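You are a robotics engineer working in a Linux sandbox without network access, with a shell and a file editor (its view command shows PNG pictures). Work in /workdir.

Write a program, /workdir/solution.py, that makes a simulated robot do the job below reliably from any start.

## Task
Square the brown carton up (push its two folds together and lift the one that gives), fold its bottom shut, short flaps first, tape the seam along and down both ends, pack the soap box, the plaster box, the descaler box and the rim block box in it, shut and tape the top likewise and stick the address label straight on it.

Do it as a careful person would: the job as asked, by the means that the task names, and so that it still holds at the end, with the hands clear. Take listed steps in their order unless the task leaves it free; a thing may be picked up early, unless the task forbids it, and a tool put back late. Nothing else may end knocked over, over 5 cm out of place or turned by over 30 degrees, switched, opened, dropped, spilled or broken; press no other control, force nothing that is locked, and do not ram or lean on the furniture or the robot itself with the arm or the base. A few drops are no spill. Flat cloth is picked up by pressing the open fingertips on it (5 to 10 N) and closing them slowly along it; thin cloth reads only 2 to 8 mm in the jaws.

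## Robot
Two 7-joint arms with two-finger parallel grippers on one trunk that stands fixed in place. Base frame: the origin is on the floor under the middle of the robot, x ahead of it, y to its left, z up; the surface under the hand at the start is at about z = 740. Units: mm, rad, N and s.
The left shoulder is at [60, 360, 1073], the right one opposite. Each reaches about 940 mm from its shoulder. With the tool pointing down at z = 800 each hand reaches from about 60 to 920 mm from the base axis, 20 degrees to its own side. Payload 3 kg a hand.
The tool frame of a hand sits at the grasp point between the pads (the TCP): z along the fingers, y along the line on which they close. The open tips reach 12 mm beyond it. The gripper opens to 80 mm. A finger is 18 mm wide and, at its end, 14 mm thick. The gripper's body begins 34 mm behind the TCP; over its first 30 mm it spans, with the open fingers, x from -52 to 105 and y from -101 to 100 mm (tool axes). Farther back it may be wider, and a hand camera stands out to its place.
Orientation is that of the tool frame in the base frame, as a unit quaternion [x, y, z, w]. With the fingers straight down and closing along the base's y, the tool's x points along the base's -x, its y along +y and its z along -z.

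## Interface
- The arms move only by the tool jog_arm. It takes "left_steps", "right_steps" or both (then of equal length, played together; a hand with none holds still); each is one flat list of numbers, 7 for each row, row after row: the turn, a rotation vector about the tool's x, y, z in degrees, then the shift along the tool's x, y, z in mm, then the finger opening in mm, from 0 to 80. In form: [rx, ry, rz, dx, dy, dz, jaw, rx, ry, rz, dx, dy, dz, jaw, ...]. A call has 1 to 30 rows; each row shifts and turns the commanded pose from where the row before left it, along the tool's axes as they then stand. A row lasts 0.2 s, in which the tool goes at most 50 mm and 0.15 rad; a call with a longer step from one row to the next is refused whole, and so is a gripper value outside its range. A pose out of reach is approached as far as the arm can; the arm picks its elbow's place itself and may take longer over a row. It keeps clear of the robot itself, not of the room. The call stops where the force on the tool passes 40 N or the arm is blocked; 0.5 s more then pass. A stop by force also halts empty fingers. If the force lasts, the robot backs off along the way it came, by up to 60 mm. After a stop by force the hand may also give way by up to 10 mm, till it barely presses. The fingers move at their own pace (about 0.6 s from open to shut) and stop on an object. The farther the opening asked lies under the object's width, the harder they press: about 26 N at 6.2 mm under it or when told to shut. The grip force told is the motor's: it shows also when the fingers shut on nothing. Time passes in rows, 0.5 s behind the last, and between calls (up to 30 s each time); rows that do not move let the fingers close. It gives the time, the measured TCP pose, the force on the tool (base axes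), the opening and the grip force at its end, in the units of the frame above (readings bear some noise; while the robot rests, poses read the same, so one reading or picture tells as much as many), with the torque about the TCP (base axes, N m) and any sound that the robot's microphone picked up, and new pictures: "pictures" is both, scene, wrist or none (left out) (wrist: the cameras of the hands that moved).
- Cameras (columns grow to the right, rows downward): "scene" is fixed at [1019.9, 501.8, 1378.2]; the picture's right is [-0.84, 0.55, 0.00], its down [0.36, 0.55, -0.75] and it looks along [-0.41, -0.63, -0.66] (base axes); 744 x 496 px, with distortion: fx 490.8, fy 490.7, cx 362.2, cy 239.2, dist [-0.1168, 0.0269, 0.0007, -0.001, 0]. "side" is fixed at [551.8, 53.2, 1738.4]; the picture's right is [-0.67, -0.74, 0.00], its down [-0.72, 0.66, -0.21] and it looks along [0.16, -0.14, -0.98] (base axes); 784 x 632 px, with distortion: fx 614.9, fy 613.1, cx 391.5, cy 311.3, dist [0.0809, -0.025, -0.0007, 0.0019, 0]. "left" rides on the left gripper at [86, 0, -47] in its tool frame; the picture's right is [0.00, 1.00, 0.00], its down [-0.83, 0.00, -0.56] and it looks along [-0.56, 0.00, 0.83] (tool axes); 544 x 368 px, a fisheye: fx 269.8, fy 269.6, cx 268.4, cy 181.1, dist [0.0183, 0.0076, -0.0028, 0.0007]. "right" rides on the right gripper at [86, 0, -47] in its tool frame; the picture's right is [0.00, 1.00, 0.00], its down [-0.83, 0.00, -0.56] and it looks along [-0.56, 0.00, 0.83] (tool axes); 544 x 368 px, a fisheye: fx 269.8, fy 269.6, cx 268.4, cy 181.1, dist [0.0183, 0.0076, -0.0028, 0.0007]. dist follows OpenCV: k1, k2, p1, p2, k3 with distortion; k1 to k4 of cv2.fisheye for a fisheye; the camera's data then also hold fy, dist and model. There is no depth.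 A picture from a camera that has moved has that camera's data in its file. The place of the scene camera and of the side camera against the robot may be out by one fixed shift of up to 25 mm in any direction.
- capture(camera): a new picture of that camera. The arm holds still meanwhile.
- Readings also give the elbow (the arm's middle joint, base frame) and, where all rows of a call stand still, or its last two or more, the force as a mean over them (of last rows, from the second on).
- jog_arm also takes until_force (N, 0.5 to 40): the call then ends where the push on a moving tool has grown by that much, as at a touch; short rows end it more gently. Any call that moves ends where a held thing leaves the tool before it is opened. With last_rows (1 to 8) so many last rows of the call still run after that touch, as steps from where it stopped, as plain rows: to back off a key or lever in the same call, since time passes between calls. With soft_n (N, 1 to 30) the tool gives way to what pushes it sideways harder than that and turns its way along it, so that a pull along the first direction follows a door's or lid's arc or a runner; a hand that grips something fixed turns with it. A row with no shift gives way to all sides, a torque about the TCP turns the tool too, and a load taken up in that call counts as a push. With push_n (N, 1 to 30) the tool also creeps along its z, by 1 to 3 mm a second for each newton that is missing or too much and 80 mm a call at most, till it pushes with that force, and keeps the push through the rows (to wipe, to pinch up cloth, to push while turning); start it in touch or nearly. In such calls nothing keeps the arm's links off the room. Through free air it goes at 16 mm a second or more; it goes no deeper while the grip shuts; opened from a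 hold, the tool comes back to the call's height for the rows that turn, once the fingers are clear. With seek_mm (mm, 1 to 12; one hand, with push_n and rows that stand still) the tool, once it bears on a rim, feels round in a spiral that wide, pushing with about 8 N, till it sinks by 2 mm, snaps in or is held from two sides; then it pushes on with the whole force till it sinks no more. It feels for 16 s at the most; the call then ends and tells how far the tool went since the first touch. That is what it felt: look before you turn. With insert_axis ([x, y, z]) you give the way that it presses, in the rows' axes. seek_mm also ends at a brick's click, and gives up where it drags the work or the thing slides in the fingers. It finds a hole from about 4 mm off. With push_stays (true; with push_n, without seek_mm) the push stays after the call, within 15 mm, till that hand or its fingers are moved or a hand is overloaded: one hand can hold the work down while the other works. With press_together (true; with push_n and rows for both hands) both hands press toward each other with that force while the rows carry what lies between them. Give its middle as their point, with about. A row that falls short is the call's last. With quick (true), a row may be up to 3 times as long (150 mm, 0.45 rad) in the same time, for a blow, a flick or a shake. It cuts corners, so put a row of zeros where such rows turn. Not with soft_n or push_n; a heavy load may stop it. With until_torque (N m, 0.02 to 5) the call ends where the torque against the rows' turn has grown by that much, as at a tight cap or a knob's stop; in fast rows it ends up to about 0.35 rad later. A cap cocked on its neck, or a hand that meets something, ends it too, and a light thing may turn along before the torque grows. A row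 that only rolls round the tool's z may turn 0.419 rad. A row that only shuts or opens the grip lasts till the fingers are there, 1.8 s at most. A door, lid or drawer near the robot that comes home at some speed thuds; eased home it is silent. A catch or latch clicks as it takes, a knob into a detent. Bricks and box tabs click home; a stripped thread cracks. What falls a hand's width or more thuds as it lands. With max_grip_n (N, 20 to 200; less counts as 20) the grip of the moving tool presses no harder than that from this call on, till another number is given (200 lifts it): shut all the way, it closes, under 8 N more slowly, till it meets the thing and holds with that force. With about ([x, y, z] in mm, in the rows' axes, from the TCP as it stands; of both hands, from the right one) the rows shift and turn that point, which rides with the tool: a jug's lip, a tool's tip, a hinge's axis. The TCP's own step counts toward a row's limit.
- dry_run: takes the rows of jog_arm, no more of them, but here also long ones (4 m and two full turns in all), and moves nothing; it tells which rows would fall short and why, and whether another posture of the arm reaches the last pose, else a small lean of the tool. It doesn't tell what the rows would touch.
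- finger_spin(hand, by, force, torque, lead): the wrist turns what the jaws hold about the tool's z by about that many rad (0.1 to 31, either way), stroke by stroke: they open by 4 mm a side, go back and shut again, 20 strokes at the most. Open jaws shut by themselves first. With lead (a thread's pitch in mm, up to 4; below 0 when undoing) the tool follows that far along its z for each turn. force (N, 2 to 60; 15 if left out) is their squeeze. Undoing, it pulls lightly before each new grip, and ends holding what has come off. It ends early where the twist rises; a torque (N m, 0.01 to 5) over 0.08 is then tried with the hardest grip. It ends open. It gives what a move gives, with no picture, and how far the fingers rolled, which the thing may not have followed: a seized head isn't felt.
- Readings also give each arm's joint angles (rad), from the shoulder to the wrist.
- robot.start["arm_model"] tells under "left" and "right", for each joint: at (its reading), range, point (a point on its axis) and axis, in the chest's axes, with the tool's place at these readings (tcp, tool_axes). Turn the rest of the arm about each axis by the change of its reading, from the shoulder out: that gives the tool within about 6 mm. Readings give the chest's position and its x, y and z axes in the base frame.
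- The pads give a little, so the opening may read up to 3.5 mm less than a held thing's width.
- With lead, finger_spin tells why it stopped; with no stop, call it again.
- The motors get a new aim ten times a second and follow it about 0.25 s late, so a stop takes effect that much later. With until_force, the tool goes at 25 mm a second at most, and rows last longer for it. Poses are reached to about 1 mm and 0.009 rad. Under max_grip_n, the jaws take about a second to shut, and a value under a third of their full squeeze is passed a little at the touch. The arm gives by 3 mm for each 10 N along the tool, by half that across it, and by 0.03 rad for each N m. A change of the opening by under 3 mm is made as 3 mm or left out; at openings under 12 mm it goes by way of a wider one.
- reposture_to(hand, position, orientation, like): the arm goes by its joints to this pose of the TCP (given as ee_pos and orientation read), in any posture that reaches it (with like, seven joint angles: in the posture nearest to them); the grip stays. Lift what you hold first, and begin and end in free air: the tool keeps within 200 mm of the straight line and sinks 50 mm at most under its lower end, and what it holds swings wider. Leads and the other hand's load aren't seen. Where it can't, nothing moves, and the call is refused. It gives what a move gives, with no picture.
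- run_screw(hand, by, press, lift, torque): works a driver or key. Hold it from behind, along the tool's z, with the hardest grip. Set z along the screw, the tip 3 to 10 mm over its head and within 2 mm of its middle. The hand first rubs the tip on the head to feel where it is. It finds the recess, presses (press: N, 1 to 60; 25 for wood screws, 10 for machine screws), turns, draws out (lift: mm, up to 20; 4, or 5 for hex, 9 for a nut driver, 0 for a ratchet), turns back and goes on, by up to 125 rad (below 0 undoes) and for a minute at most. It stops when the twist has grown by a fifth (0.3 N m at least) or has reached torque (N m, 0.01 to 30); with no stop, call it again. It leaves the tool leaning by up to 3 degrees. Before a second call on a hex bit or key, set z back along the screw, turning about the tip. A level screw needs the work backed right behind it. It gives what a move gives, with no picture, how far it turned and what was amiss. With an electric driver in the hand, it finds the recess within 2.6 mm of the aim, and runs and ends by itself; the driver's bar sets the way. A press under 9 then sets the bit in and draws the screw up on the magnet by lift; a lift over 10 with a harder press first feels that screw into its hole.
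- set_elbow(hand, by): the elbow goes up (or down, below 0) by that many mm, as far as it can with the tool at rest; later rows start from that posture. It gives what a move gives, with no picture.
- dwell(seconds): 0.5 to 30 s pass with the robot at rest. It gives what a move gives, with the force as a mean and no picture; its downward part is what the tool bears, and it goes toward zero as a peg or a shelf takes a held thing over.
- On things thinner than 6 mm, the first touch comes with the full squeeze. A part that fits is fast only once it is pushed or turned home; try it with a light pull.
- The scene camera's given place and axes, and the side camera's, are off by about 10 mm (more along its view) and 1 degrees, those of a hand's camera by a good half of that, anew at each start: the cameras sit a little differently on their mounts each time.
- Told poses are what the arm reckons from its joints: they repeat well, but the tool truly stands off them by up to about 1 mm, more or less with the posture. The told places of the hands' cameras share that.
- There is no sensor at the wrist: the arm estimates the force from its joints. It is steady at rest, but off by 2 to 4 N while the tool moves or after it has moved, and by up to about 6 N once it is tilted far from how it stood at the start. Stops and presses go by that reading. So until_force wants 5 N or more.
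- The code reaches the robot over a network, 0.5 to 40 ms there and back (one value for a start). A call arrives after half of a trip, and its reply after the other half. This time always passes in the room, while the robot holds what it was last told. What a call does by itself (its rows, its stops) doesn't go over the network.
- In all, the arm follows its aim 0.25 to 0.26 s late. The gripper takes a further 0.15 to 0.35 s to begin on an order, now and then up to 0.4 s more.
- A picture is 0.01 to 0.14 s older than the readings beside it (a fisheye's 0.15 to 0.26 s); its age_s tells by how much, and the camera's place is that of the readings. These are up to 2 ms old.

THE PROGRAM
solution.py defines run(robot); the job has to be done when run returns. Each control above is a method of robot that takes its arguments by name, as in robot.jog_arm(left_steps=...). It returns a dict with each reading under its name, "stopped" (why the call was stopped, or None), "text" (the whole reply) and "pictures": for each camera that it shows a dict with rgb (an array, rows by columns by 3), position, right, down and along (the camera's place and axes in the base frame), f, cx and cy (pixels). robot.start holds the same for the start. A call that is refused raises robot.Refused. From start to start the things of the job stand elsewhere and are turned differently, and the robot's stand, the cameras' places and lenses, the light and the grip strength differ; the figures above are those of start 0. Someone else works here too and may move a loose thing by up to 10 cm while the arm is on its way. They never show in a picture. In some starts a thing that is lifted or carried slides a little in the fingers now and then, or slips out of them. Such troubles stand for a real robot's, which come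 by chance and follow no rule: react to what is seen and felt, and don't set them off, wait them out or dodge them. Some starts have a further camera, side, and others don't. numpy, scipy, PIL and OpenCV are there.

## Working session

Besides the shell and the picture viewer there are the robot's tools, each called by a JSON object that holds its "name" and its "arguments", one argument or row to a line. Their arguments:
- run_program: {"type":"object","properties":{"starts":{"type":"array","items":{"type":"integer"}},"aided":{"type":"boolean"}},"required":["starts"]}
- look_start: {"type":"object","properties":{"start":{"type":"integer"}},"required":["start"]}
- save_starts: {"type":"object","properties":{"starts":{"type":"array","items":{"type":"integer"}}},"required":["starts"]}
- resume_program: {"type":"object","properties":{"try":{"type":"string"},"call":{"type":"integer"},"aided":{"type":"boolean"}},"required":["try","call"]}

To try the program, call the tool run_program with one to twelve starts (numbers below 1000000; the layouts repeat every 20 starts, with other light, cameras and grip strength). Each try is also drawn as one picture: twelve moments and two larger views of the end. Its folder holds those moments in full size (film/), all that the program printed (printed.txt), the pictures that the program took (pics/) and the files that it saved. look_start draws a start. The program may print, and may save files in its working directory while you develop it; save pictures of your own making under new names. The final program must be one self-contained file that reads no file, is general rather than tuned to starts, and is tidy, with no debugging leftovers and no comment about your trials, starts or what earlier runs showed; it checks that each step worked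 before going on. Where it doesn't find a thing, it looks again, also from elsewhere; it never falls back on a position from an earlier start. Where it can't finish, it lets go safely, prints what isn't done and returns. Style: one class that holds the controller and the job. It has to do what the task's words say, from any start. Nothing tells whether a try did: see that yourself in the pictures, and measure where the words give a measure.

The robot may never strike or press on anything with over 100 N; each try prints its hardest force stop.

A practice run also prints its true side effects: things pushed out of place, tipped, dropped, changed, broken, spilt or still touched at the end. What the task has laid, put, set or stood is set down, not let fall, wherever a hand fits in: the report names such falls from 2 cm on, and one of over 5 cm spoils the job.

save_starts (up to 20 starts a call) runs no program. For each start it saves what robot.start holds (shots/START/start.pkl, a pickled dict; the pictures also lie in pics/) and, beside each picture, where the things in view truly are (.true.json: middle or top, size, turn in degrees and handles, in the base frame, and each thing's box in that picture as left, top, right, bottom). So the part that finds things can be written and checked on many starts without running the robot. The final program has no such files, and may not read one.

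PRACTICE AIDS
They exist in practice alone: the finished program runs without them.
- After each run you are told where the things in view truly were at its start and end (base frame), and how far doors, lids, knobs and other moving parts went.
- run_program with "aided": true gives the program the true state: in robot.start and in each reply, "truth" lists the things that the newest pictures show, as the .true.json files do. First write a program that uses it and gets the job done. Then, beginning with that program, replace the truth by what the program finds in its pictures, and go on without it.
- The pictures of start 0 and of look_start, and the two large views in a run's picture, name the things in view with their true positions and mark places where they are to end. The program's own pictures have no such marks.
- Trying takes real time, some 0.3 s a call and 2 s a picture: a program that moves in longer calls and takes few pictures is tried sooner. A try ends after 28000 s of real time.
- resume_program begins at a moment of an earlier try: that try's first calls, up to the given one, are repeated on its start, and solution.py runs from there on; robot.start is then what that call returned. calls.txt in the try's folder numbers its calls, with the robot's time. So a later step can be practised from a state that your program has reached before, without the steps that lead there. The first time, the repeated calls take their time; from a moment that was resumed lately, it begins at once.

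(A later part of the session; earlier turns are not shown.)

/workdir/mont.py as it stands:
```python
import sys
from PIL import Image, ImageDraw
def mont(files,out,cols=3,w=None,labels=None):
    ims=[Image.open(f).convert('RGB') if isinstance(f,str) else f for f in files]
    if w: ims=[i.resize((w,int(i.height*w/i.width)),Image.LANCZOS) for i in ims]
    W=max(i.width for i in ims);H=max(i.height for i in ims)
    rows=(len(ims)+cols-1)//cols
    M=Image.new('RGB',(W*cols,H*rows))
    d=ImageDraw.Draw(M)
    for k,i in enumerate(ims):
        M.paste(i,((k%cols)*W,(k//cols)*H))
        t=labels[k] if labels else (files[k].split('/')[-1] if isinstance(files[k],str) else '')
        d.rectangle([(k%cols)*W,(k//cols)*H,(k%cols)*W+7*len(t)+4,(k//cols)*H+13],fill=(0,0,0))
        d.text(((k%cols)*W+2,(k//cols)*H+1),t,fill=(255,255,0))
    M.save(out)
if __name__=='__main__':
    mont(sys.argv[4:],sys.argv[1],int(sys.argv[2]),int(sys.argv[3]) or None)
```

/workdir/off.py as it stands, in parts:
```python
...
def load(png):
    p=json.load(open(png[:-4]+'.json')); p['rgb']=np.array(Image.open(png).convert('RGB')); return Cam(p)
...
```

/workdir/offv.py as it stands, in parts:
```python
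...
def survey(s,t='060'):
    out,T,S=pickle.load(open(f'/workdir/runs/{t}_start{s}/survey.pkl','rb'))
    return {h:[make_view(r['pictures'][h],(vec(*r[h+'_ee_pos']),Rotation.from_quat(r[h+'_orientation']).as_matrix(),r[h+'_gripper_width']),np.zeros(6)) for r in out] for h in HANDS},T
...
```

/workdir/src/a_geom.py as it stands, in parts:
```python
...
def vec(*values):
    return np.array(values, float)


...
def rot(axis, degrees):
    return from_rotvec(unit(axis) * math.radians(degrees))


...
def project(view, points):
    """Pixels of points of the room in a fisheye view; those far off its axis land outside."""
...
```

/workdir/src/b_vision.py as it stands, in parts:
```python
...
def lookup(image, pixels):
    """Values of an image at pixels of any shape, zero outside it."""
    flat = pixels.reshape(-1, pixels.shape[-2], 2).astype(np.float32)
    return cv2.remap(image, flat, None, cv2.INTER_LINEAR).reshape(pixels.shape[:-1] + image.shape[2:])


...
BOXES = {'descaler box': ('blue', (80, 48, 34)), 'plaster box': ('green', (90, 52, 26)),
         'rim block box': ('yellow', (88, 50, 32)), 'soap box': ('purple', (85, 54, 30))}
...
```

```bash
cd /workdir && cat src/f_tape.py src/z_run.py dev.py build.sh lg.sh
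```

```text
    # ------------------------------------------------------------ taping

    def find_gun(self, model):
        views = []
        for place in ((600, -480, self.table + 270, -20, -10), (660, -560, self.table + 250, 20, -10)):
            self.move(right=looking(*place))
            views += self.look('right')
        guess = spot(views, 'red', (128, 24), self.table + 40, (560, 1000, -800, -380))
        if guess is None:
            raise RuntimeError('the tape gun is not to be seen')
        fits = [fit(model, guess - (0, 0, turn), (12, 12, 8), views, GUN_COLOUR)[0] for turn in (0, 180)]
        return max(fits, key=lambda p: judge(model, p, views, GUN_COLOUR)[0])

    def holding_gun(self, position, axes, jaw=0):
        """The right hand's pose that has the tape gun here."""
        offset, turn = self.gun_hold
        return position - axes @ turn.T @ offset, axes @ turn.T, jaw

    def over_gun(self, place, up, jaw=0):
        return self.holding_gun(vec(*place[:2], self.table + GUN_HEIGHT + up), rot(Z, place[2]), jaw)

    def take_gun(self):
        """Take the tape gun by its handle, leaning so that its butt comes to rest under the camera."""
        def model(p):
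            return gun_parts(vec(p[0], p[1], self.table + GUN_HEIGHT), rot(Z, p[2]))

        self.gun_hold = GUN_HAND.T @ -GUN_GRASP, GUN_HAND.T
        place = self.find_gun(model)
        self.move(right=self.over_gun(place, 75, 60))
        self.trim('right')
        close, share = fit(model, place, (8, 8, 3), self.look('right'), GUN_COLOUR)
        if share < 0.5 or norm((close - place) * (0.5, 1, 1)) > 6:
            raise RuntimeError('the tape gun is no longer there')
        self.move(right=[self.over_gun(place, 45, 44), self.over_gun(place, 0, 44)], step=15, max_grip_n=200)
        self.wait('right', 5, 0)
        self.gun_place = place
        self.move(right=self.over_gun(place, 150), step=15)
        self.move(right=(vec(690, -520, self.table + 270),), step=15)
        gun_truth(self)

    def rolling(self, x, z, tilt, side=0):
        """The right hand's pose that has the gun's roller here on the carton, its handle raised by tilt."""
        centre, along, left = self.place()
        axes = frame(-left, cos(tilt) * along - sin(tilt) * Z)
        return self.holding_gun(centre + x * along + side * left + z * Z - axes @ ROLLER, axes)

    def roll(self, *path, step=4):
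        """Take the roller through these places, and tell what was heard meanwhile."""
        self.heard = []
        self.move(right=[self.rolling(*point) for point in path], step=step, turn=3 if step < 10 else 5)
        return ' '.join(self.heard)

    def measure_gun(self):
        """Hold the gun over the seam and see from the near end how it lies in the fingers."""
        def held(p):
            axes = tool_axes @ turn @ from_rotvec(np.radians(p[3:]))
            return position + axes @ (turn.T @ offset + p[:3]), axes

        centre, along, left = self.place()
        self.roll((100, 110, 80, -130), (140, 95, 80), step=25)
        self.move((centre - 110 * along + 190 * Z, rot(left, -50) @ frame(-Z, -along), 80))
        views = self.look('left')
        (position, tool_axes, _), (offset, turn) = self.pose('right'), self.gun_hold
        found, share = fit(lambda p: gun_parts(*held(p)), np.zeros(6), (12, 1, 6, 1, 7, 2), views, GUN_COLOUR)
        if share < 0.5:
            raise RuntimeError('the tape gun is not in the hand as it should be')
        origin, axes = held(found)
        self.gun_hold = tool_axes.T @ (origin - position), tool_axes.T @ axes
        gun_truth(self)
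        return views

    def hold_flaps(self, views):
        """Press both long flaps shut near the carton's near end, with a left finger on each."""
        def pose(shift, up, jaw, lean=15):
            centre, along, left = self.place()
            return touching(centre - 70 * along + shift * left + up * Z, rot(left, -lean) @ frame(-Z, -along), jaw, 9)

        self.move(pose(0, 130, 80))
        self.trim('left')
        self.locate(views + self.look('left'), 12, (12, 0, 12, 0))
        path = list(riding_flaps(WIDTH / 2, self.carton[[4, 6]], -3))
        self.move([pose(*point) for point in path], step=8)
        self.carton[4:] = 90
        self.locate(self.look('left'), 10, (3, 0, 3, 0))
        position, axes, jaw = self.aim['left']
        tips, tilted = position + axes @ vec(9, 0, TIP), rot(axes[:, 1], -15) @ axes
        self.move(touching(tips, tilted, jaw, 9), turn=3)

    def tape_seam(self):
        """Roll tape up the far end, along the seam and down the near end, and cut it."""
        def holder(x, y, up):
            return touching(centre + x * along + y * left + up * Z, rot(along, -45) @ frame(-Z, left), 80, 9)

        def dab(end, z, tilt):
            clear, pressed = (end * 148, z, tilt), (end * 116, z, tilt)
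            return self.roll(clear, clear, pressed, pressed, pressed, clear, step=40)

        self.hold_flaps(self.measure_gun())
        centre, along, left = self.place()
        self.roll((160, 60, 90), (160, -45, 100), step=25)
        self.trim('right')
        self.roll((147, -45, 98), step=8)
        for z in (-45, -37, -29, -21, -13, -5):
            dab(1, z, 98)
        self.roll((119, -5, 100), (119, 1, 100))
        self.roll((124, 7, 97), (124.5, 14.5, 93), (119, 17.5, 90), (109.5, 16.5, 86))
        self.roll((107, 7, 82), step=2)
        self.roll((90, 5, 80), (-5, 5, 80), step=6)
        self.move(moved(self.aim['left'], 25 * Z), step=5)
        self.move([moved(self.aim['left'], 35 * Z - 40 * along + 30 * left),
                   (centre - 120 * along + 170 * left + 90 * Z, rot(along, -30) @ frame(-Z, left - along), 80),
                   holder(-30, 80, 45), holder(-30, 48, 15)])
        self.trim('left')
        self.move(holder(-30, 48, -3), step=3)
        self.roll((-113, 5, 44), step=6)
        self.roll((-126.5, 11.5, 40), (-146, 12, 32), (-148, -5.5, 25), step=6)
        for z in (-5, -13, -21, -29, -37, -45):
            dab(-1, z, 25)
        self.roll((-120, -45, 25))
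        for tilt in (35, 45, 55, 65):
            self.roll((-120 - max(0, tilt - 42) * .3, -45, tilt))
        self.roll((-160, -45, 60), (-200, -40, 60), step=8)
        self.roll((-200, 100, 80, -200), step=30)
        self.move(moved(self.aim['left'], 80 * Z))
        gun_truth(self)

    def return_gun(self):
        place = self.gun_place
        self.move(right=[(vec(690, -520, self.table + 310), *self.over_gun(place, 0)[1:]),
                         self.over_gun(place, 100), self.over_gun(place, 25)], step=25, turn=5)
        self.move(right=self.over_gun(place, 0), step=4)
        self.wait('right', 3, 44)
        self.move(right=self.over_gun(place, 150, 44), step=25)
        self.rest(*HANDS)

    def check_tape(self):
        centre, along, left = self.place()
        self.move((centre - 150 * along + 20 * left + 90 * Z, rot(left, -10) @ frame(-Z, -along), 80))
        views = self.look('left')
        self.rest('left')
        self.move(right=[(centre + 60 * along - 200 * left + 150 * Z, frame(-Z, -left), 80),
                         (centre + 130 * along - 90 * left + 110 * Z, rot(along, 10) @ frame(-Z, along - left), 80)])
        views += self.look('right')
        self.move(right=(centre + 60 * along - 200 * left + 150 * Z, frame(-Z, -left), 80))
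        self.locate(views, 15, (0, 0, 0, 0))
        self.rest('right')

    # ------------------------------------------------------------ turning the carton over

    def quarter_turn(self, start, heading, end, last_heading, leans):
        """Take the carton between the hands at start, tip it away from the robot and set it down at end."""
        def clamp(point, axes, depth):
            along, left, _ = axes.T
            return [touching(point + side * (88.5 - depth) * left,
                             frame(sin(lean) * along - side * cos(lean) * left, -along), 50, 9 if lean else 0)
                    for side, lean in zip((1, -1), leans)]

        def carried(part):
            point = start + part * (end - start)
            point[2] = self.table + 16 + (end[2] - self.table) * sin(90 * part) + (start[2] - self.table) * cos(90 * part)
            return clamp(point, rot(Z, heading + part * (last_heading - heading)) @ rot(Y, 90 * part), 5)

        first, last = rot(Z, heading), rot(Z, last_heading) @ rot(Y, 90)
        if self.aim['left'][1][2, 2] < -0.9:
            self.move_both([clamp(start + 120 * Z, first, -70), clamp(start + 20 * Z, first, -30)], step=25)
        self.move(*clamp(start, first, -12), step=25)
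        self.trim(*HANDS)
        self.move(*clamp(start, first, 5), step=3)
        self.note('clamp', (self.force('left') - self.force('right')) @ first[:, 1])
        self.move_both([carried(part) for part in np.linspace(0, 1, 10)], step=20, turn=6)
        self.move(*clamp(end, last, 5), step=4)
        self.note('clamp', (self.force('left') - self.force('right')) @ last[:, 1])
        self.move(*clamp(end, last, -25), step=6)

    def turn_over(self):
        """Stand the carton on its taped bottom, by two quarter turns."""
        centre, along, _ = self.place()
        table = self.table
        self.quarter_turn(vec(*centre[:2], table + 143) - 50 * along, self.carton[2], vec(645, -165, table + 173.5), 0,
                          (20, 0))
        goal, heading = vec(636, -146, table + 85), -19
        self.quarter_turn(vec(606.5, -165, table + 150), 0, goal + 26.5 * rot(Z, heading) @ X, heading, (20, 10))
        out = rot(Z, heading) @ Y
        self.move(moved(self.aim['left'], 35 * out + 180 * Z), moved(self.aim['right'], -35 * out + 180 * Z))
        self.rim, self.lower_flaps = table + HEIGHT + 1, 90
        self.carton = vec(*goal[:2], heading, 90, 0, 0, 0, 0)
        self.rest(*HANDS)
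        self.move(looking(560, 0, table + 300, -45), looking(560, -330, table + 300, 45))
        self.locate(self.look(*HANDS), 25)

    # ------------------------------------------------------------ the job

    def steps(self):
        return [('survey', self.survey), ('bring', self.bring_flat), ('square', self.square_up),
                ('short', self.fold_short_flaps), ('long', self.fold_long_flaps), ('gun', self.take_gun),
                ('tape', self.tape_seam), ('return', self.return_gun), ('check', self.check_tape), ('turn', self.turn_over)]


# ======================= development harness (not part of the final file)
import sys, pickle, traceback
from PIL import Image, ImageDraw
LOG = open('log.txt', 'w'); TRUTH = {}; NOW = {'n': 0, 'k': 0}
def log(*a): print(*a, file=LOG, flush=True)
def fm(v, n=0): return ','.join(f'{x:.{n}f}' for x in np.ravel(v))
def caller():
    f = sys._getframe(2)
    while f.f_code.co_name in ('play', 'move', 'move_both', '<genexpr>', '<listcomp>', 'wait', 'look', 'call', 'fit'): f = f.f_back
    return f'{f.f_code.co_name}:{f.f_lineno}'
def truth_line():
    T = {n: t for n, (t, k) in TRUTH.items() if k >= NOW['n'] - 1}
    k = lambda n: n[0].replace('b', 'k') + {'wall': 'W', 'bottom': 'B', 'top': 'T'}[n.split()[1]]
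    s = ' '.join(sorted((f"{k(n)}{a['now']:.0f}" for n, a in T.items() if 'now' in a), key=lambda x: x[1] + x[0]))
    if 'carton' in T:
        c = T['carton']; s += f" fw={fm(c['centre'])}/{c['yaw']:.0f}/{c['tilt']}"
        if 'back wall' in T: s += ' c=' + fm((vec(*c['centre']) + T['back wall']['centre'])[:2] / 2, 1)
    return s
class Proxy:
    def __init__(s, robot): s.r = robot; s.start = robot.start; s.Refused = robot.Refused; s.job = None
    def __getattr__(s, name):
        def call(**k):
            r = getattr(s.r, name)(**k); NOW['n'] += 1
            if k.get('pictures') and DEV.get('side') and s.start.get('truth') is not None:
                r['truth'] = (r.get('truth') or []) + (s.r.capture(camera='side' if 'side' in s.start['pictures'] else 'scene').get('truth') or []); NOW['n'] += 1
            for t in r.get('truth') or []: TRUTH[t['name'].replace('brown carton ', '').replace('brown ', '')] = (t, NOW['n'])
            if 'clock' not in r or 'left_ee_pos' not in r: return r
            t = f"[{NOW['n']}] {r['clock']:.0f}s {caller()}" + (' STOP:' + r['stopped'][:110] if r['stopped'] else '')
            for h in HANDS:
                if h + '_steps' in k or k.get('hand') == h:
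                    t += f" |{h[0]} {fm(r[h + '_ee_pos'])} F{fm(r[h + '_ft_force'])} w{r[h + '_gripper_width']:.0f} q{fm(r[h + '_joint angles'], 1)}"
            extra = [l for l in r['text'].split('\n') if l and not l.startswith(('clock', 'left_', 'right_', 'left joints', 'right joints', 'chest', 'truth', 'stops so far', 'stopped'))]
            log(t + (' ! ' + ' | '.join(extra)[:200] if extra else '') + ' TR ' + truth_line())
            return r
        return call
real_fit = fit
def fit(model, guess, span, views, colour, scan=()):
    p, q = real_fit(model, guess, span, views, colour, scan); NOW['k'] += 1
    log(f"  FIT{NOW['k']} {caller()} {colour} {fm(p, 1)} q{q:.2f} from {fm(guess)}", *[f"{n}={fm(t['centre'])}/{t['yaw']}" for n, (t, k) in TRUTH.items() if k >= NOW['n'] - 1 and n in {'blue': ['descaler box'], 'green': ['plaster box'], 'yellow': ['rim block box'], 'purple': ['soap box'], 'red or orange': ['red tape gun'], 'white': ['address label']}.get(colour, [])], 'TR ' + truth_line() if colour == 'brown' else '')
    for i, v in enumerate(views[-3:]):
        im = Image.fromarray(v.rgb); d = ImageDraw.Draw(im); _, px, n, sd = visible_edges(model(p), v)
        for a, s in zip(px, sd): d.point(tuple(a + .5), fill=(255, 0, 0) if s else (0, 255, 255))
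        im.save(f"fit{NOW['k']:03d}_{i}.png")
    pickle.dump((guess, span, colour, [{k: x for k, x in vars(v).items() if k not in ('colours', 'edges', 'tints')} | {'ground': (log_colours(v) - v.colours)[0, 0]} for v in views]), open(f"fit{NOW['k']:03d}.pkl", 'wb'))
    return p, q
CartonJob.note = lambda s, *a: log('  NOTE', *[x if isinstance(x, str) else fm(x, 1) for x in a])
def gun_truth(job):
    for t in job.robot.r.capture(camera='scene').get('truth') or []:
        if t['name'] == 'red tape gun':
            p, R, _ = job.pose('right'); c, h = R.T @ (vec(*t['centre']) - p), R.T @ (vec(*t['handles'][0]) - p)
            log('  NOTE gun in tool: centre', fm(c, 1), 'handle', fm(h, 1), 'pitch', fm(math.degrees(math.atan2(c[2] - h[2], h[0] - c[0])), 1), 'yaw', t['yaw'], 'tilt', t['tilt'])
    NOW['n'] += 1
def run(robot):
    job = CartonJob(Proxy(robot)); states = {}; first = 0
    if 'state' in DEV:
        first, NOW['n'], state = pickle.loads(DEV['state']); vars(job).update(state)
    for i, (name, step) in list(enumerate(job.steps()))[first:DEV.get('end', 99)]:
        log('==', i, name)
        try: step()
        except Exception as e:
            log('FAILED', traceback.format_exc()[-700:] if not isinstance(e, RuntimeError) else e)
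            break
        states[i + 1] = (i + 1, NOW['n'], pickle.loads(pickle.dumps({k: v for k, v in vars(job).items() if k not in ('robot', 'reply')})))
        pickle.dump(states, open('states.pkl', 'wb')); log('== done; resume step', i + 1, 'at call', NOW['n'])
    if 'after' in globals(): after(job)
    job.robot.capture(camera='scene')
#!/bin/bash
# build.sh final | build.sh [end=N] [from=TRY_startS:STEP] [side=1] [extra=file]
cd /workdir; cat src/*.py > solution.py
[ "$1" = final ] || python3 - "$@" <<'EOP'
import sys,pickle
D=dict(a.split('=') for a in sys.argv[1:]); out={k:int(v) for k,v in D.items() if k in('end','side')}
if 'from' in D:
    t,s=D['from'].split(':'); st=pickle.load(open(f'runs/{t}/states.pkl','rb'))[int(s)]; out['state']=pickle.dumps(st); print('resume',t,'call',st[1])
open('solution.py','a').write(open('dev.py').read()+f'\nDEV={out!r}\n'+(open(D['extra']).read() if 'extra' in D else ''))
EOP
python3 -c "import ast;ast.parse(open('solution.py').read())"
#!/bin/bash
# lg.sh TRY [regex]  : compact logs; Q=1 keeps joint angles, T=1 keeps truth on call lines
for d in /workdir/runs/$1*; do echo "## $(basename $d)"; grep -E "${2:-FIT|NOTE|FAIL|STOP|!|Error}" $d/log.txt | { [ -n "$Q" ] && cat || sed -E 's/ q-?[0-9.]+,[-0-9.,]+//g'; } | { [ -n "$T" ] && cat || sed -E '/^\[/s/ TR .*//'; } | sed -E 's/\.0\b//g; s/ [fklr]W(8[89]|9[012])\b//g; s/ [fklr][BT]-?0\b//g; s/ from [-0-9,]+//; s/ brown//' | cut -c1-${W:-210}; done
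```

```bash
cd /workdir && ls runs/069_start7 && ./lg.sh 069 "roll" | head -50 && python3 mont.py v/m.png 2 700 runs/069_start7/fit004_0.png runs/069_start7/fit004_1.png
```

```text
calls.txt
film
film.png
fit001.pkl
fit001_0.png
fit002.pkl
fit002_0.png
fit002_1.png
fit003.pkl
fit003_0.png
fit004.pkl
fit004_0.png
fit004_1.png
fit005.pkl
fit005_0.png
fit005_1.png
log.txt
pics
printed.txt
solution.py
states.pkl
## 069_start7
[103] 196s roll:899 |r 776,-292,1220 F1,-4,-2 w22
[104] 197s roll:899 |r 820,-242,1212 F0,-3,-2 w22
[113] 214s roll:899 |r 901,-270,1062 F1,-3,-2 w22
[114] 215s roll:899 |r 883,-264,1064 F0,-3,-2 w22
[115] 216s roll:899 |r 884,-263,1064 F1,-3,-2 w22 ! heard: rip
[116] 218s roll:899 |r 884,-264,1072 F1,-1,-2 w22 ! heard: rip
[117] 220s roll:899 |r 885,-264,1080 F-0,-3,-4 w22
[118] 222s roll:899 |r 885,-264,1089 F0,-4,-1 w22
[119] 223s roll:899 |r 885,-264,1096 F1,-4,-2 w22
[120] 225s roll:899 |r 884,-264,1104 F-0,-2,-3 w22
[121] 227s roll:899 |r 864,-257,1108 F4,-4,-2 w23
[122] 232s roll:899 |r 811,-235,1137 F3,-3,6 w22 ! heard: rip
[123] 234s roll:899 |r 797,-228,1137 F2,-2,24 w22
[124] 238s roll:899 |r 688,-186,1128 F2,-4,10 w26 ! heard: rip, rip
[128] 253s roll:899 |r 526,-120,1095 F1,-3,2 w24 ! heard: rip, rip, rip, rip
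[129] 255s roll:899 |r 482,-103,1088 F2,-3,2 w23 ! heard: rip
[130] 259s roll:899 |r 409,-72,1031 F2,-2,-2 w22 ! heard: rip
[131] 261s roll:899 |r 408,-73,1032 F0,-2,-2 w25 ! heard: rip
[132] 263s roll:899 |r 409,-73,1024 F1,-2,-3 w26
[133] 265s roll:899 |r 409,-73,1016 F1,-2,-2 w26 ! heard: rip
[134] 266s roll:899 |r 409,-73,1008 F2,-2,-3 w26
[135] 268s roll:899 |r 409,-73,1000 F1,-2,-2 w26
[136] 270s roll:899 |r 409,-73,992 F1,-2,-2 w26
[137] 272s roll:899 |r 435,-84,992 F2,-2,-2 w26
[138] 274s roll:899 |r 455,-92,1018 F-0,-3,-2 w26
[139] 276s roll:899 |r 478,-101,1039 F1,-4,-2 w26
[140] 278s roll:899 |r 502,-110,1056 F0,-1,-2 w26
[141] 281s roll:899 |r 526,-120,1070 F-5,2,6 w26
[142] 284s roll:899 |r 446,-88,1066 F2,-2,-3 w24
[143] 286s roll:899 |r 431,-299,1217 F1,-2,-3 w22 ! heard: snap
```

```bash
cd /workdir && cat pk.py; cat e18.py; cat e19.py
```

```text
def pack(b,c,a,n):
    T=b.tr()
    def P(x,z,tilt=0,j=0,y=-27,lean=4):
        return (c+a*x+n*y+Z*z,rot(n,-tilt)@rot(a,-lean)@frame(-Z,x=n),j)
    for name,x,tilt,z0,push in (('descaler box',18,5,7+10,64),('plaster box',18,5,7+14,15),('rim block box',-17,-3,7+10,0),('soap box',0,0,39+5,0)):
        t=T[name]; l,w,h=t['size']; u=rot(Z,t['yaw'])@X; u=u*np.sign(u[1]); g=V(*t['centre'][:2],740+h-2)
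        if g[0]>750: g[2]+=0
        R=rot(u,-12*(g[0]>750))@rot(np.cross(u,Z),-6)@frame(-Z,x=u)
        b.go(left=[(V(*b.cmd['left'][0][:2],990),),(V(*g[:2],990),R,w+22),(g+Z*50,R,w+22)],tag='over '+name); b.go(left=(g,R,w+22),step=12)
        b.go(left=[(g,R,0)]*2,max_grip_n=20,tag='grip')
        z=z0+h-2
        b.go(left=[(g+Z*30,R,0),(V(*g[:2],985),R,0),P(0,245,tilt*.3)],step=30,tag='carry',pictures='both')
        if 'left wall' in b.tr() and 'right wall' in b.tr(): c=(V(*b.tr()['left wall']['centre'])+V(*b.tr()['right wall']['centre']))/2*V(1,1,0)+740*Z; log(c)
        b.go(left=[P(0,150,tilt*.3),P(x,z+20,tilt)],step=15,tag='in'); b.go(left=P(x,z,tilt),step=5,tag='set')
        b.go(left=[P(x,z,tilt,w+14)]*3+[P(x,z+15,tilt,w+14)],step=12,tag='release',pictures='both'); cinfo(b); log('   ',b.tr().get(name,{}).get('centre'))
        if push:
            zt=7+h+4
            b.go(left=[P(-23,62,-10,0,lean=6),P(-23,62,-10,0,lean=6),P(-23,zt,-10,0,lean=6)],step=8,tag='behind')
            b.go(left=[P(-20,zt,-10,40,lean=6),P(-12,zt+3,-5,80),P(push-54,zt+2,0,80),P(push-54,zt+2,0,80),P(0,50,0,50)] if push>30 else [P(-20,zt,-10,42,lean=6)]*4+[P(-20,zt+10,-8,20)],step=4,tag='push',pictures='both'); cinfo(b); log('   ',b.tr().get(name,{}).get('centre'))
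        b.go(left=[P(0,150,0,b.jaw['left']),P(0,240,0,b.jaw['left'])],step=20,tag='out'); cinfo(b)
    b.go(left=(V(600,100,1050),DOWN,80)); b.snap('side'); b.angles()
def linfo(b):
    t=b.tr().get('address label'); log('     label',t and {k:t[k] for k in t if k not in('name','box')})
def main(robot):
    b = Bot(robot); rim=102; b.verbose=True
    b.go(right=[(V(760,-350,980),None,80)]); b.go(right=(V(620,-400,1020),DOWN,80))
    b.snap('scene'); b.snap('side'); b.angles(); linfo(b)
    t=b.tr()['address label']; d=rot(Z,t['yaw']+90)@X; w=np.cross(Z,d); tip=V(*t['centre'])-d*(57-17)
    def H(p,t,j):
        R=frame(d*cs(t)-Z*sn(t),x=w); return (p-R@V(0,0,12),R,j)
    b.go(left=[H(tip-d*60+Z*120,45,40),H(tip-d*40,45,40)],pictures='both'); b.sync('left')
    b.go(left=H(tip,45,40),step=10,pictures='both'); linfo(b)
    b.go(left=[H(tip,45,0)]*5,pictures='both'); linfo(b)
    for dz,dx in ((20,2),(45,12),(80,35),(130,60)):
        b.go(left=H(tip+Z*dz+d*dx,45,0),step=5,pictures='both'); linfo(b)
    b.go(left=H(tip+Z*160-d*60,45,0),step=15,pictures='both'); linfo(b); b.snap('side')
def linfo(b):
    t=b.tr().get('address label'); log('     label',t and [t[k] for k in ('centre','yaw','tilt','foot_top_z')])
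def main(robot):
    b = Bot(robot); rim=102
    c=V(680.5,-158.5,740); a=rot(Z,-24)@X; n=np.cross(Z,a); top=c+Z*(rim+3)+n*44
    def H(x,z,t,j,s=0):
        R=frame(a*cs(t)-Z*sn(t),x=n); return (top+a*x+Z*z-R@V(0,0,12)+s*(a*sn(t)+Z*cs(t)),R,j)
    b.go(left=[H(-10,150,45,0),H(0,95,45,0)],pictures='both'); b.sync('left'); linfo(b)
    for x,z,t in ((-2,80,45),(-8,70,45),(-18,55,48),(-28,35,52),(-33,20,57),(-34,11,60)):
        b.go(left=H(x,z,t,0),step=4,pictures='both'); linfo(b)
    b.go(left=[H(-34,11,60,14,4)]*4,pictures='both'); linfo(b)
    for x,z in ((-50,14),(-70,20),(-90,50)):
        b.go(left=H(x,z,60,14,4),step=4,pictures='both'); linfo(b)
    b.snap('side')
```

View /workdir/v/m.png

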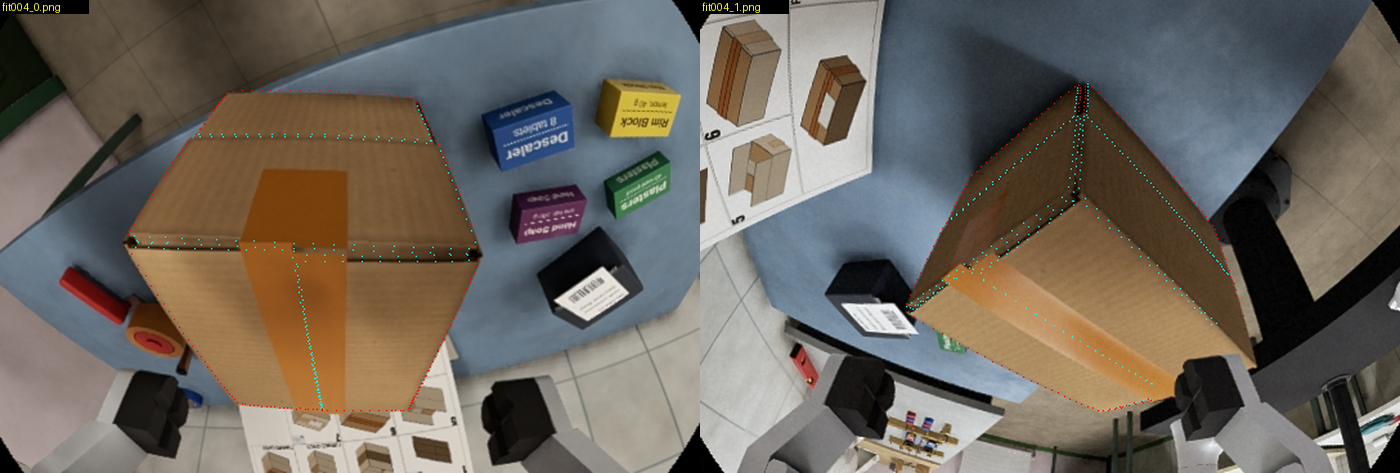

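View /workdir/runs/069_start7/film.png

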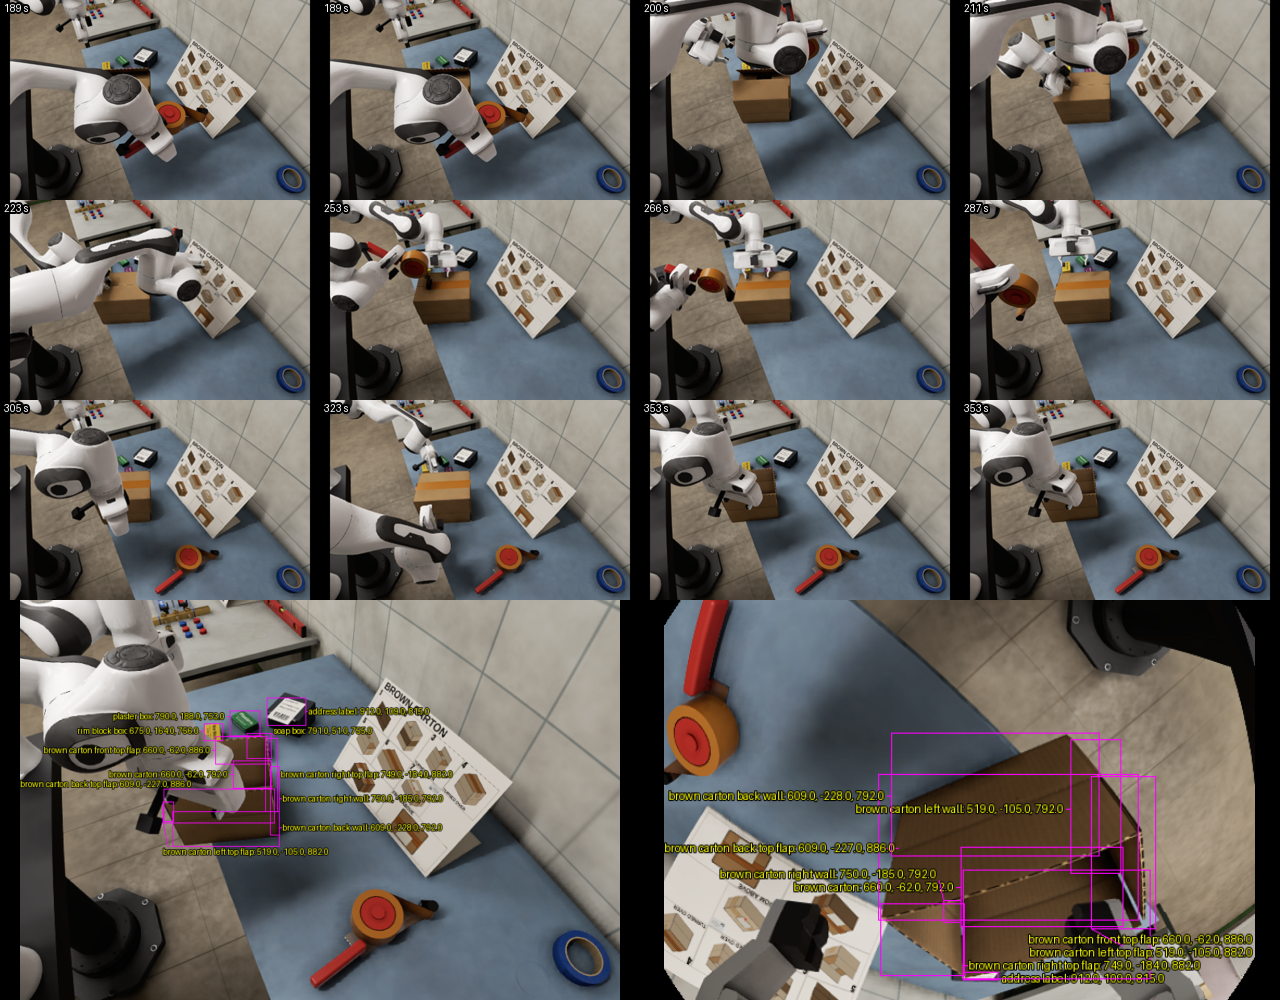

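```bash
cd /workdir && ls runs/069_start7/pics | tail -20; cat offv.py; cat > t1.py <<'E'
import pickle,sys
exec(open('src/a_geom.py').read()+open('src/b_vision.py').read())
from PIL import Image
g,sp,col,vs=pickle.load(open('runs/069_start7/fit004.pkl','rb'))
vs=[SimpleNamespace(**v) for v in vs]
c=vec(691.6,-187.6,740+86+101-.5); a=rot(Z,-21.3)@X; n=np.cross(Z,a)
out=[]
for v,end in zip(vs,(-1,1)):
    ys,zs=np.meshgrid(np.arange(-90,90,.5),np.arange(15,-110,-.5))
    P=c+end*122*a+ys[...,None]*n+zs[...,None]*Z
    im=lookup(v.rgb.astype(np.float32),project(v,P)); im=im/im[60:200,20:100].mean()*110
    out.append(np.clip(im,0,255).astype(np.uint8))
Image.fromarray(np.hstack(out)).resize((1440,500)).save('v/a.png')
E
python3 t1.py
```

```text
137_left.json
137_left.png
138_scene.json
138_scene.png
140_left.json
140_left.png
142_left.json
142_left.png
182_scene.json
182_scene.png
191_left.json
191_left.png
194_right.json
194_right.png
213_left.json
213_left.png
213_right.json
213_right.png
214_scene.json
214_scene.png
import pickle,glob,sys,time
from PIL import Image,ImageDraw
from mont import mont
for f in sorted(glob.glob('/workdir/src/[ab]*.py')): exec(compile(open(f).read(),f,'exec'))
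np.set_printoptions(precision=2,suppress=True,linewidth=170)
def survey(s,t='060'):
    out,T,S=pickle.load(open(f'/workdir/runs/{t}_start{s}/survey.pkl','rb'))
    return {h:[make_view(r['pictures'][h],(vec(*r[h+'_ee_pos']),Rotation.from_quat(r[h+'_orientation']).as_matrix(),r[h+'_gripper_width']),np.zeros(6)) for r in out] for h in HANDS},T
def draw(v,parts,k=1.5):
    im=Image.fromarray(v.rgb).resize((int(544*k),int(368*k)),Image.BICUBIC); d=ImageDraw.Draw(im)
    _,px,n,sd=visible_edges(parts,v)
    for p,m,s in zip((px+.5)*k-.5,n,sd):
        t=m[::-1]*[1,-1]*1.2; d.line([tuple(p-t),tuple(p+t)],fill=(255,0,0) if s else (0,255,255))
    return im
def ready(s):
    cal=pickle.load(open('cal.pkl','rb')); W,T=survey(s)
    for h in HANDS:
        for v in W[h]: remount(v,cal[s,h]); v.free=free_pixels(v)
        c=table_colour(W[h],740)
        for v in W[h]: develop(v,c)
    return W,T

def load_fit(f):
    guess,span,colour,vs=pickle.load(open(f,'rb')); V=[SimpleNamespace(**v) for v in vs]
    for v in V: develop(v,v.ground)
    return V,guess,span
```

View /workdir/v/a.png

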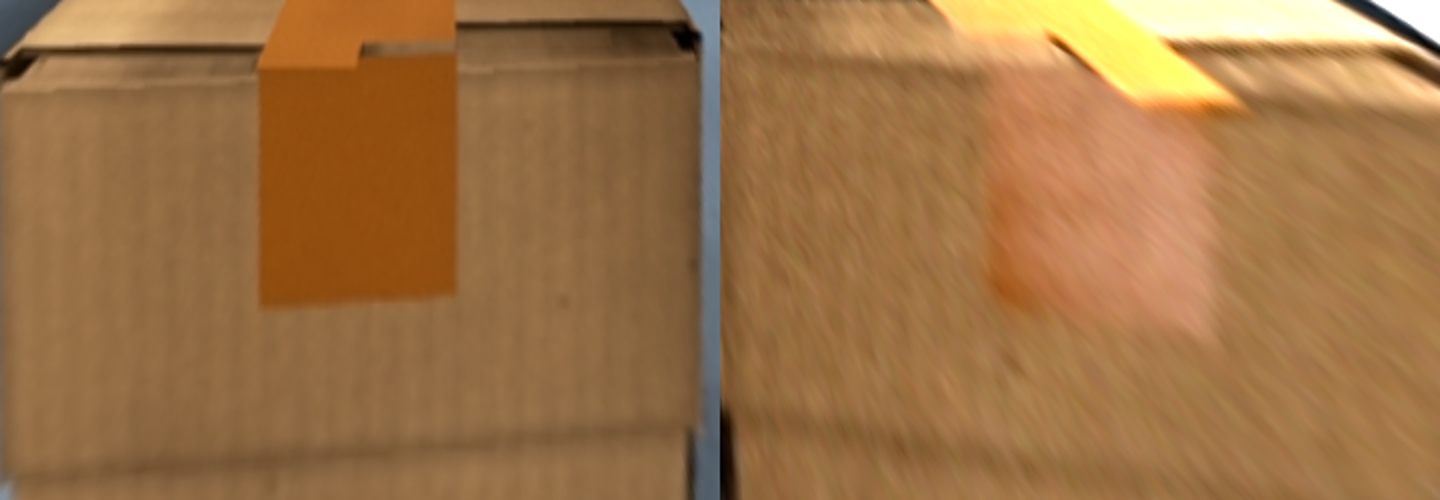

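```bash
cd /workdir; cat > t1.py <<'E'
from offv import *
import matplotlib
E
python3 t1.py 2>&1 | tail -1; cat > t1.py <<'E'
from offv import *
ims=[]
for s in range(9):
    out,T,S=pickle.load(open(f'/workdir/runs/060_start{s}/survey.pkl','rb'))
    im=Image.new('RGB',(520,520),'white'); d=ImageDraw.Draw(im)
    px=lambda p:(300-(p[1]-60)*.9-20, 520-(p[0]-480)*.9)
    def rect(c,size,yaw,col):
        R=rot(Z,yaw); P=[px(vec(*c[:2],0)+R@vec(a*size[0]/2,b*size[1]/2,0)) for a,b in((1,1),(1,-1),(-1,-1),(-1,1))]; d.polygon(P,outline=col)
    line=f'{s}: '
    for n,t in T.items():
        if n in BOXES or n in('address label',) or 'feed' in n or 'disp' in n:
            rect(t['centre'],t['size'],t['yaw'],BOXES[n][0].replace('yellow','orange') if n in BOXES else 'black'); line+=f"{n[:4]} {t['centre'][0]:.0f},{t['centre'][1]:.0f}/{t['yaw']:.0f}  "
    rect((635,-145),(247,177),-19,'brown'); d.line([px((557,400)),px((557,-400))],fill='gray'); d.text((5,5),str(s),fill='black')
    ims.append(im); print(line)
print(T.keys()); print([ (n,t['size']) for n,t in T.items() if n in BOXES or 'label' in n])
W=Image.new('RGB',(1560,1560)); [W.paste(im,(520*(i%3),520*(i//3))) for i,im in enumerate(ims)]; W.resize((1200,1200),Image.LANCZOS).save('v/a.png')
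E
python3 t1.py
```

```text
ModuleNotFoundError: No module named 'matplotlib'
0: soap 728,57/-89  plas 777,214/-114  desc 619,26/-101  rim  644,204/-86  addr 892,103/-102  
1: soap 816,4/-110  plas 777,166/-106  desc 682,33/-87  rim  655,186/-81  addr 916,106/-103  
2: soap 763,38/-92  plas 769,169/-94  desc 665,27/-92  rim  687,199/-78  addr 855,139/-94  labe 881,137/-94  
3: soap 785,3/-68  plas 767,138/-103  desc 666,27/-90  rim  640,200/-115  addr 895,99/-88  
4: soap 725,38/-60  plas 792,183/-109  desc 621,26/-116  rim  675,163/-75  addr 895,44/-108  
5: soap 765,46/-81  plas 757,210/-95  desc 644,52/-124  rim  666,182/-79  addr 883,73/-61  
6: soap 704,48/-94  plas 789,116/-88  desc 613,24/-91  rim  670,204/-65  addr 897,140/-66  
7: soap 791,51/-98  plas 790,188/-75  desc 669,31/-85  rim  675,164/-102  addr 912,109/-54  
8: soap 770,40/-87  plas 770,165/-94  desc 675,40/-92  rim  675,165/-85  addr 895,70/-90  labe 921,70/-90  
dict_keys(['carton', 'soap box', 'inside', 'plaster box', 'descaler box', 'rim block box', 'address label', 'right bottom flap', 'back bottom flap', 'right wall', 'back wall', 'red tape gun', 'left bottom flap', 'back top flap', 'front bottom flap', 'left wall', 'label feeder', 'left top flap'])
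[('soap box', [85.0, 54.0, 30.0]), ('plaster box', [90.0, 52.0, 26.0]), ('descaler box', [80.0, 48.0, 34.0]), ('rim block box', [88.0, 50.0, 32.0]), ('address label', [76.0, 114.0, 0.0]), ('label feeder', [120.0, 118.0, 75.0])]
```

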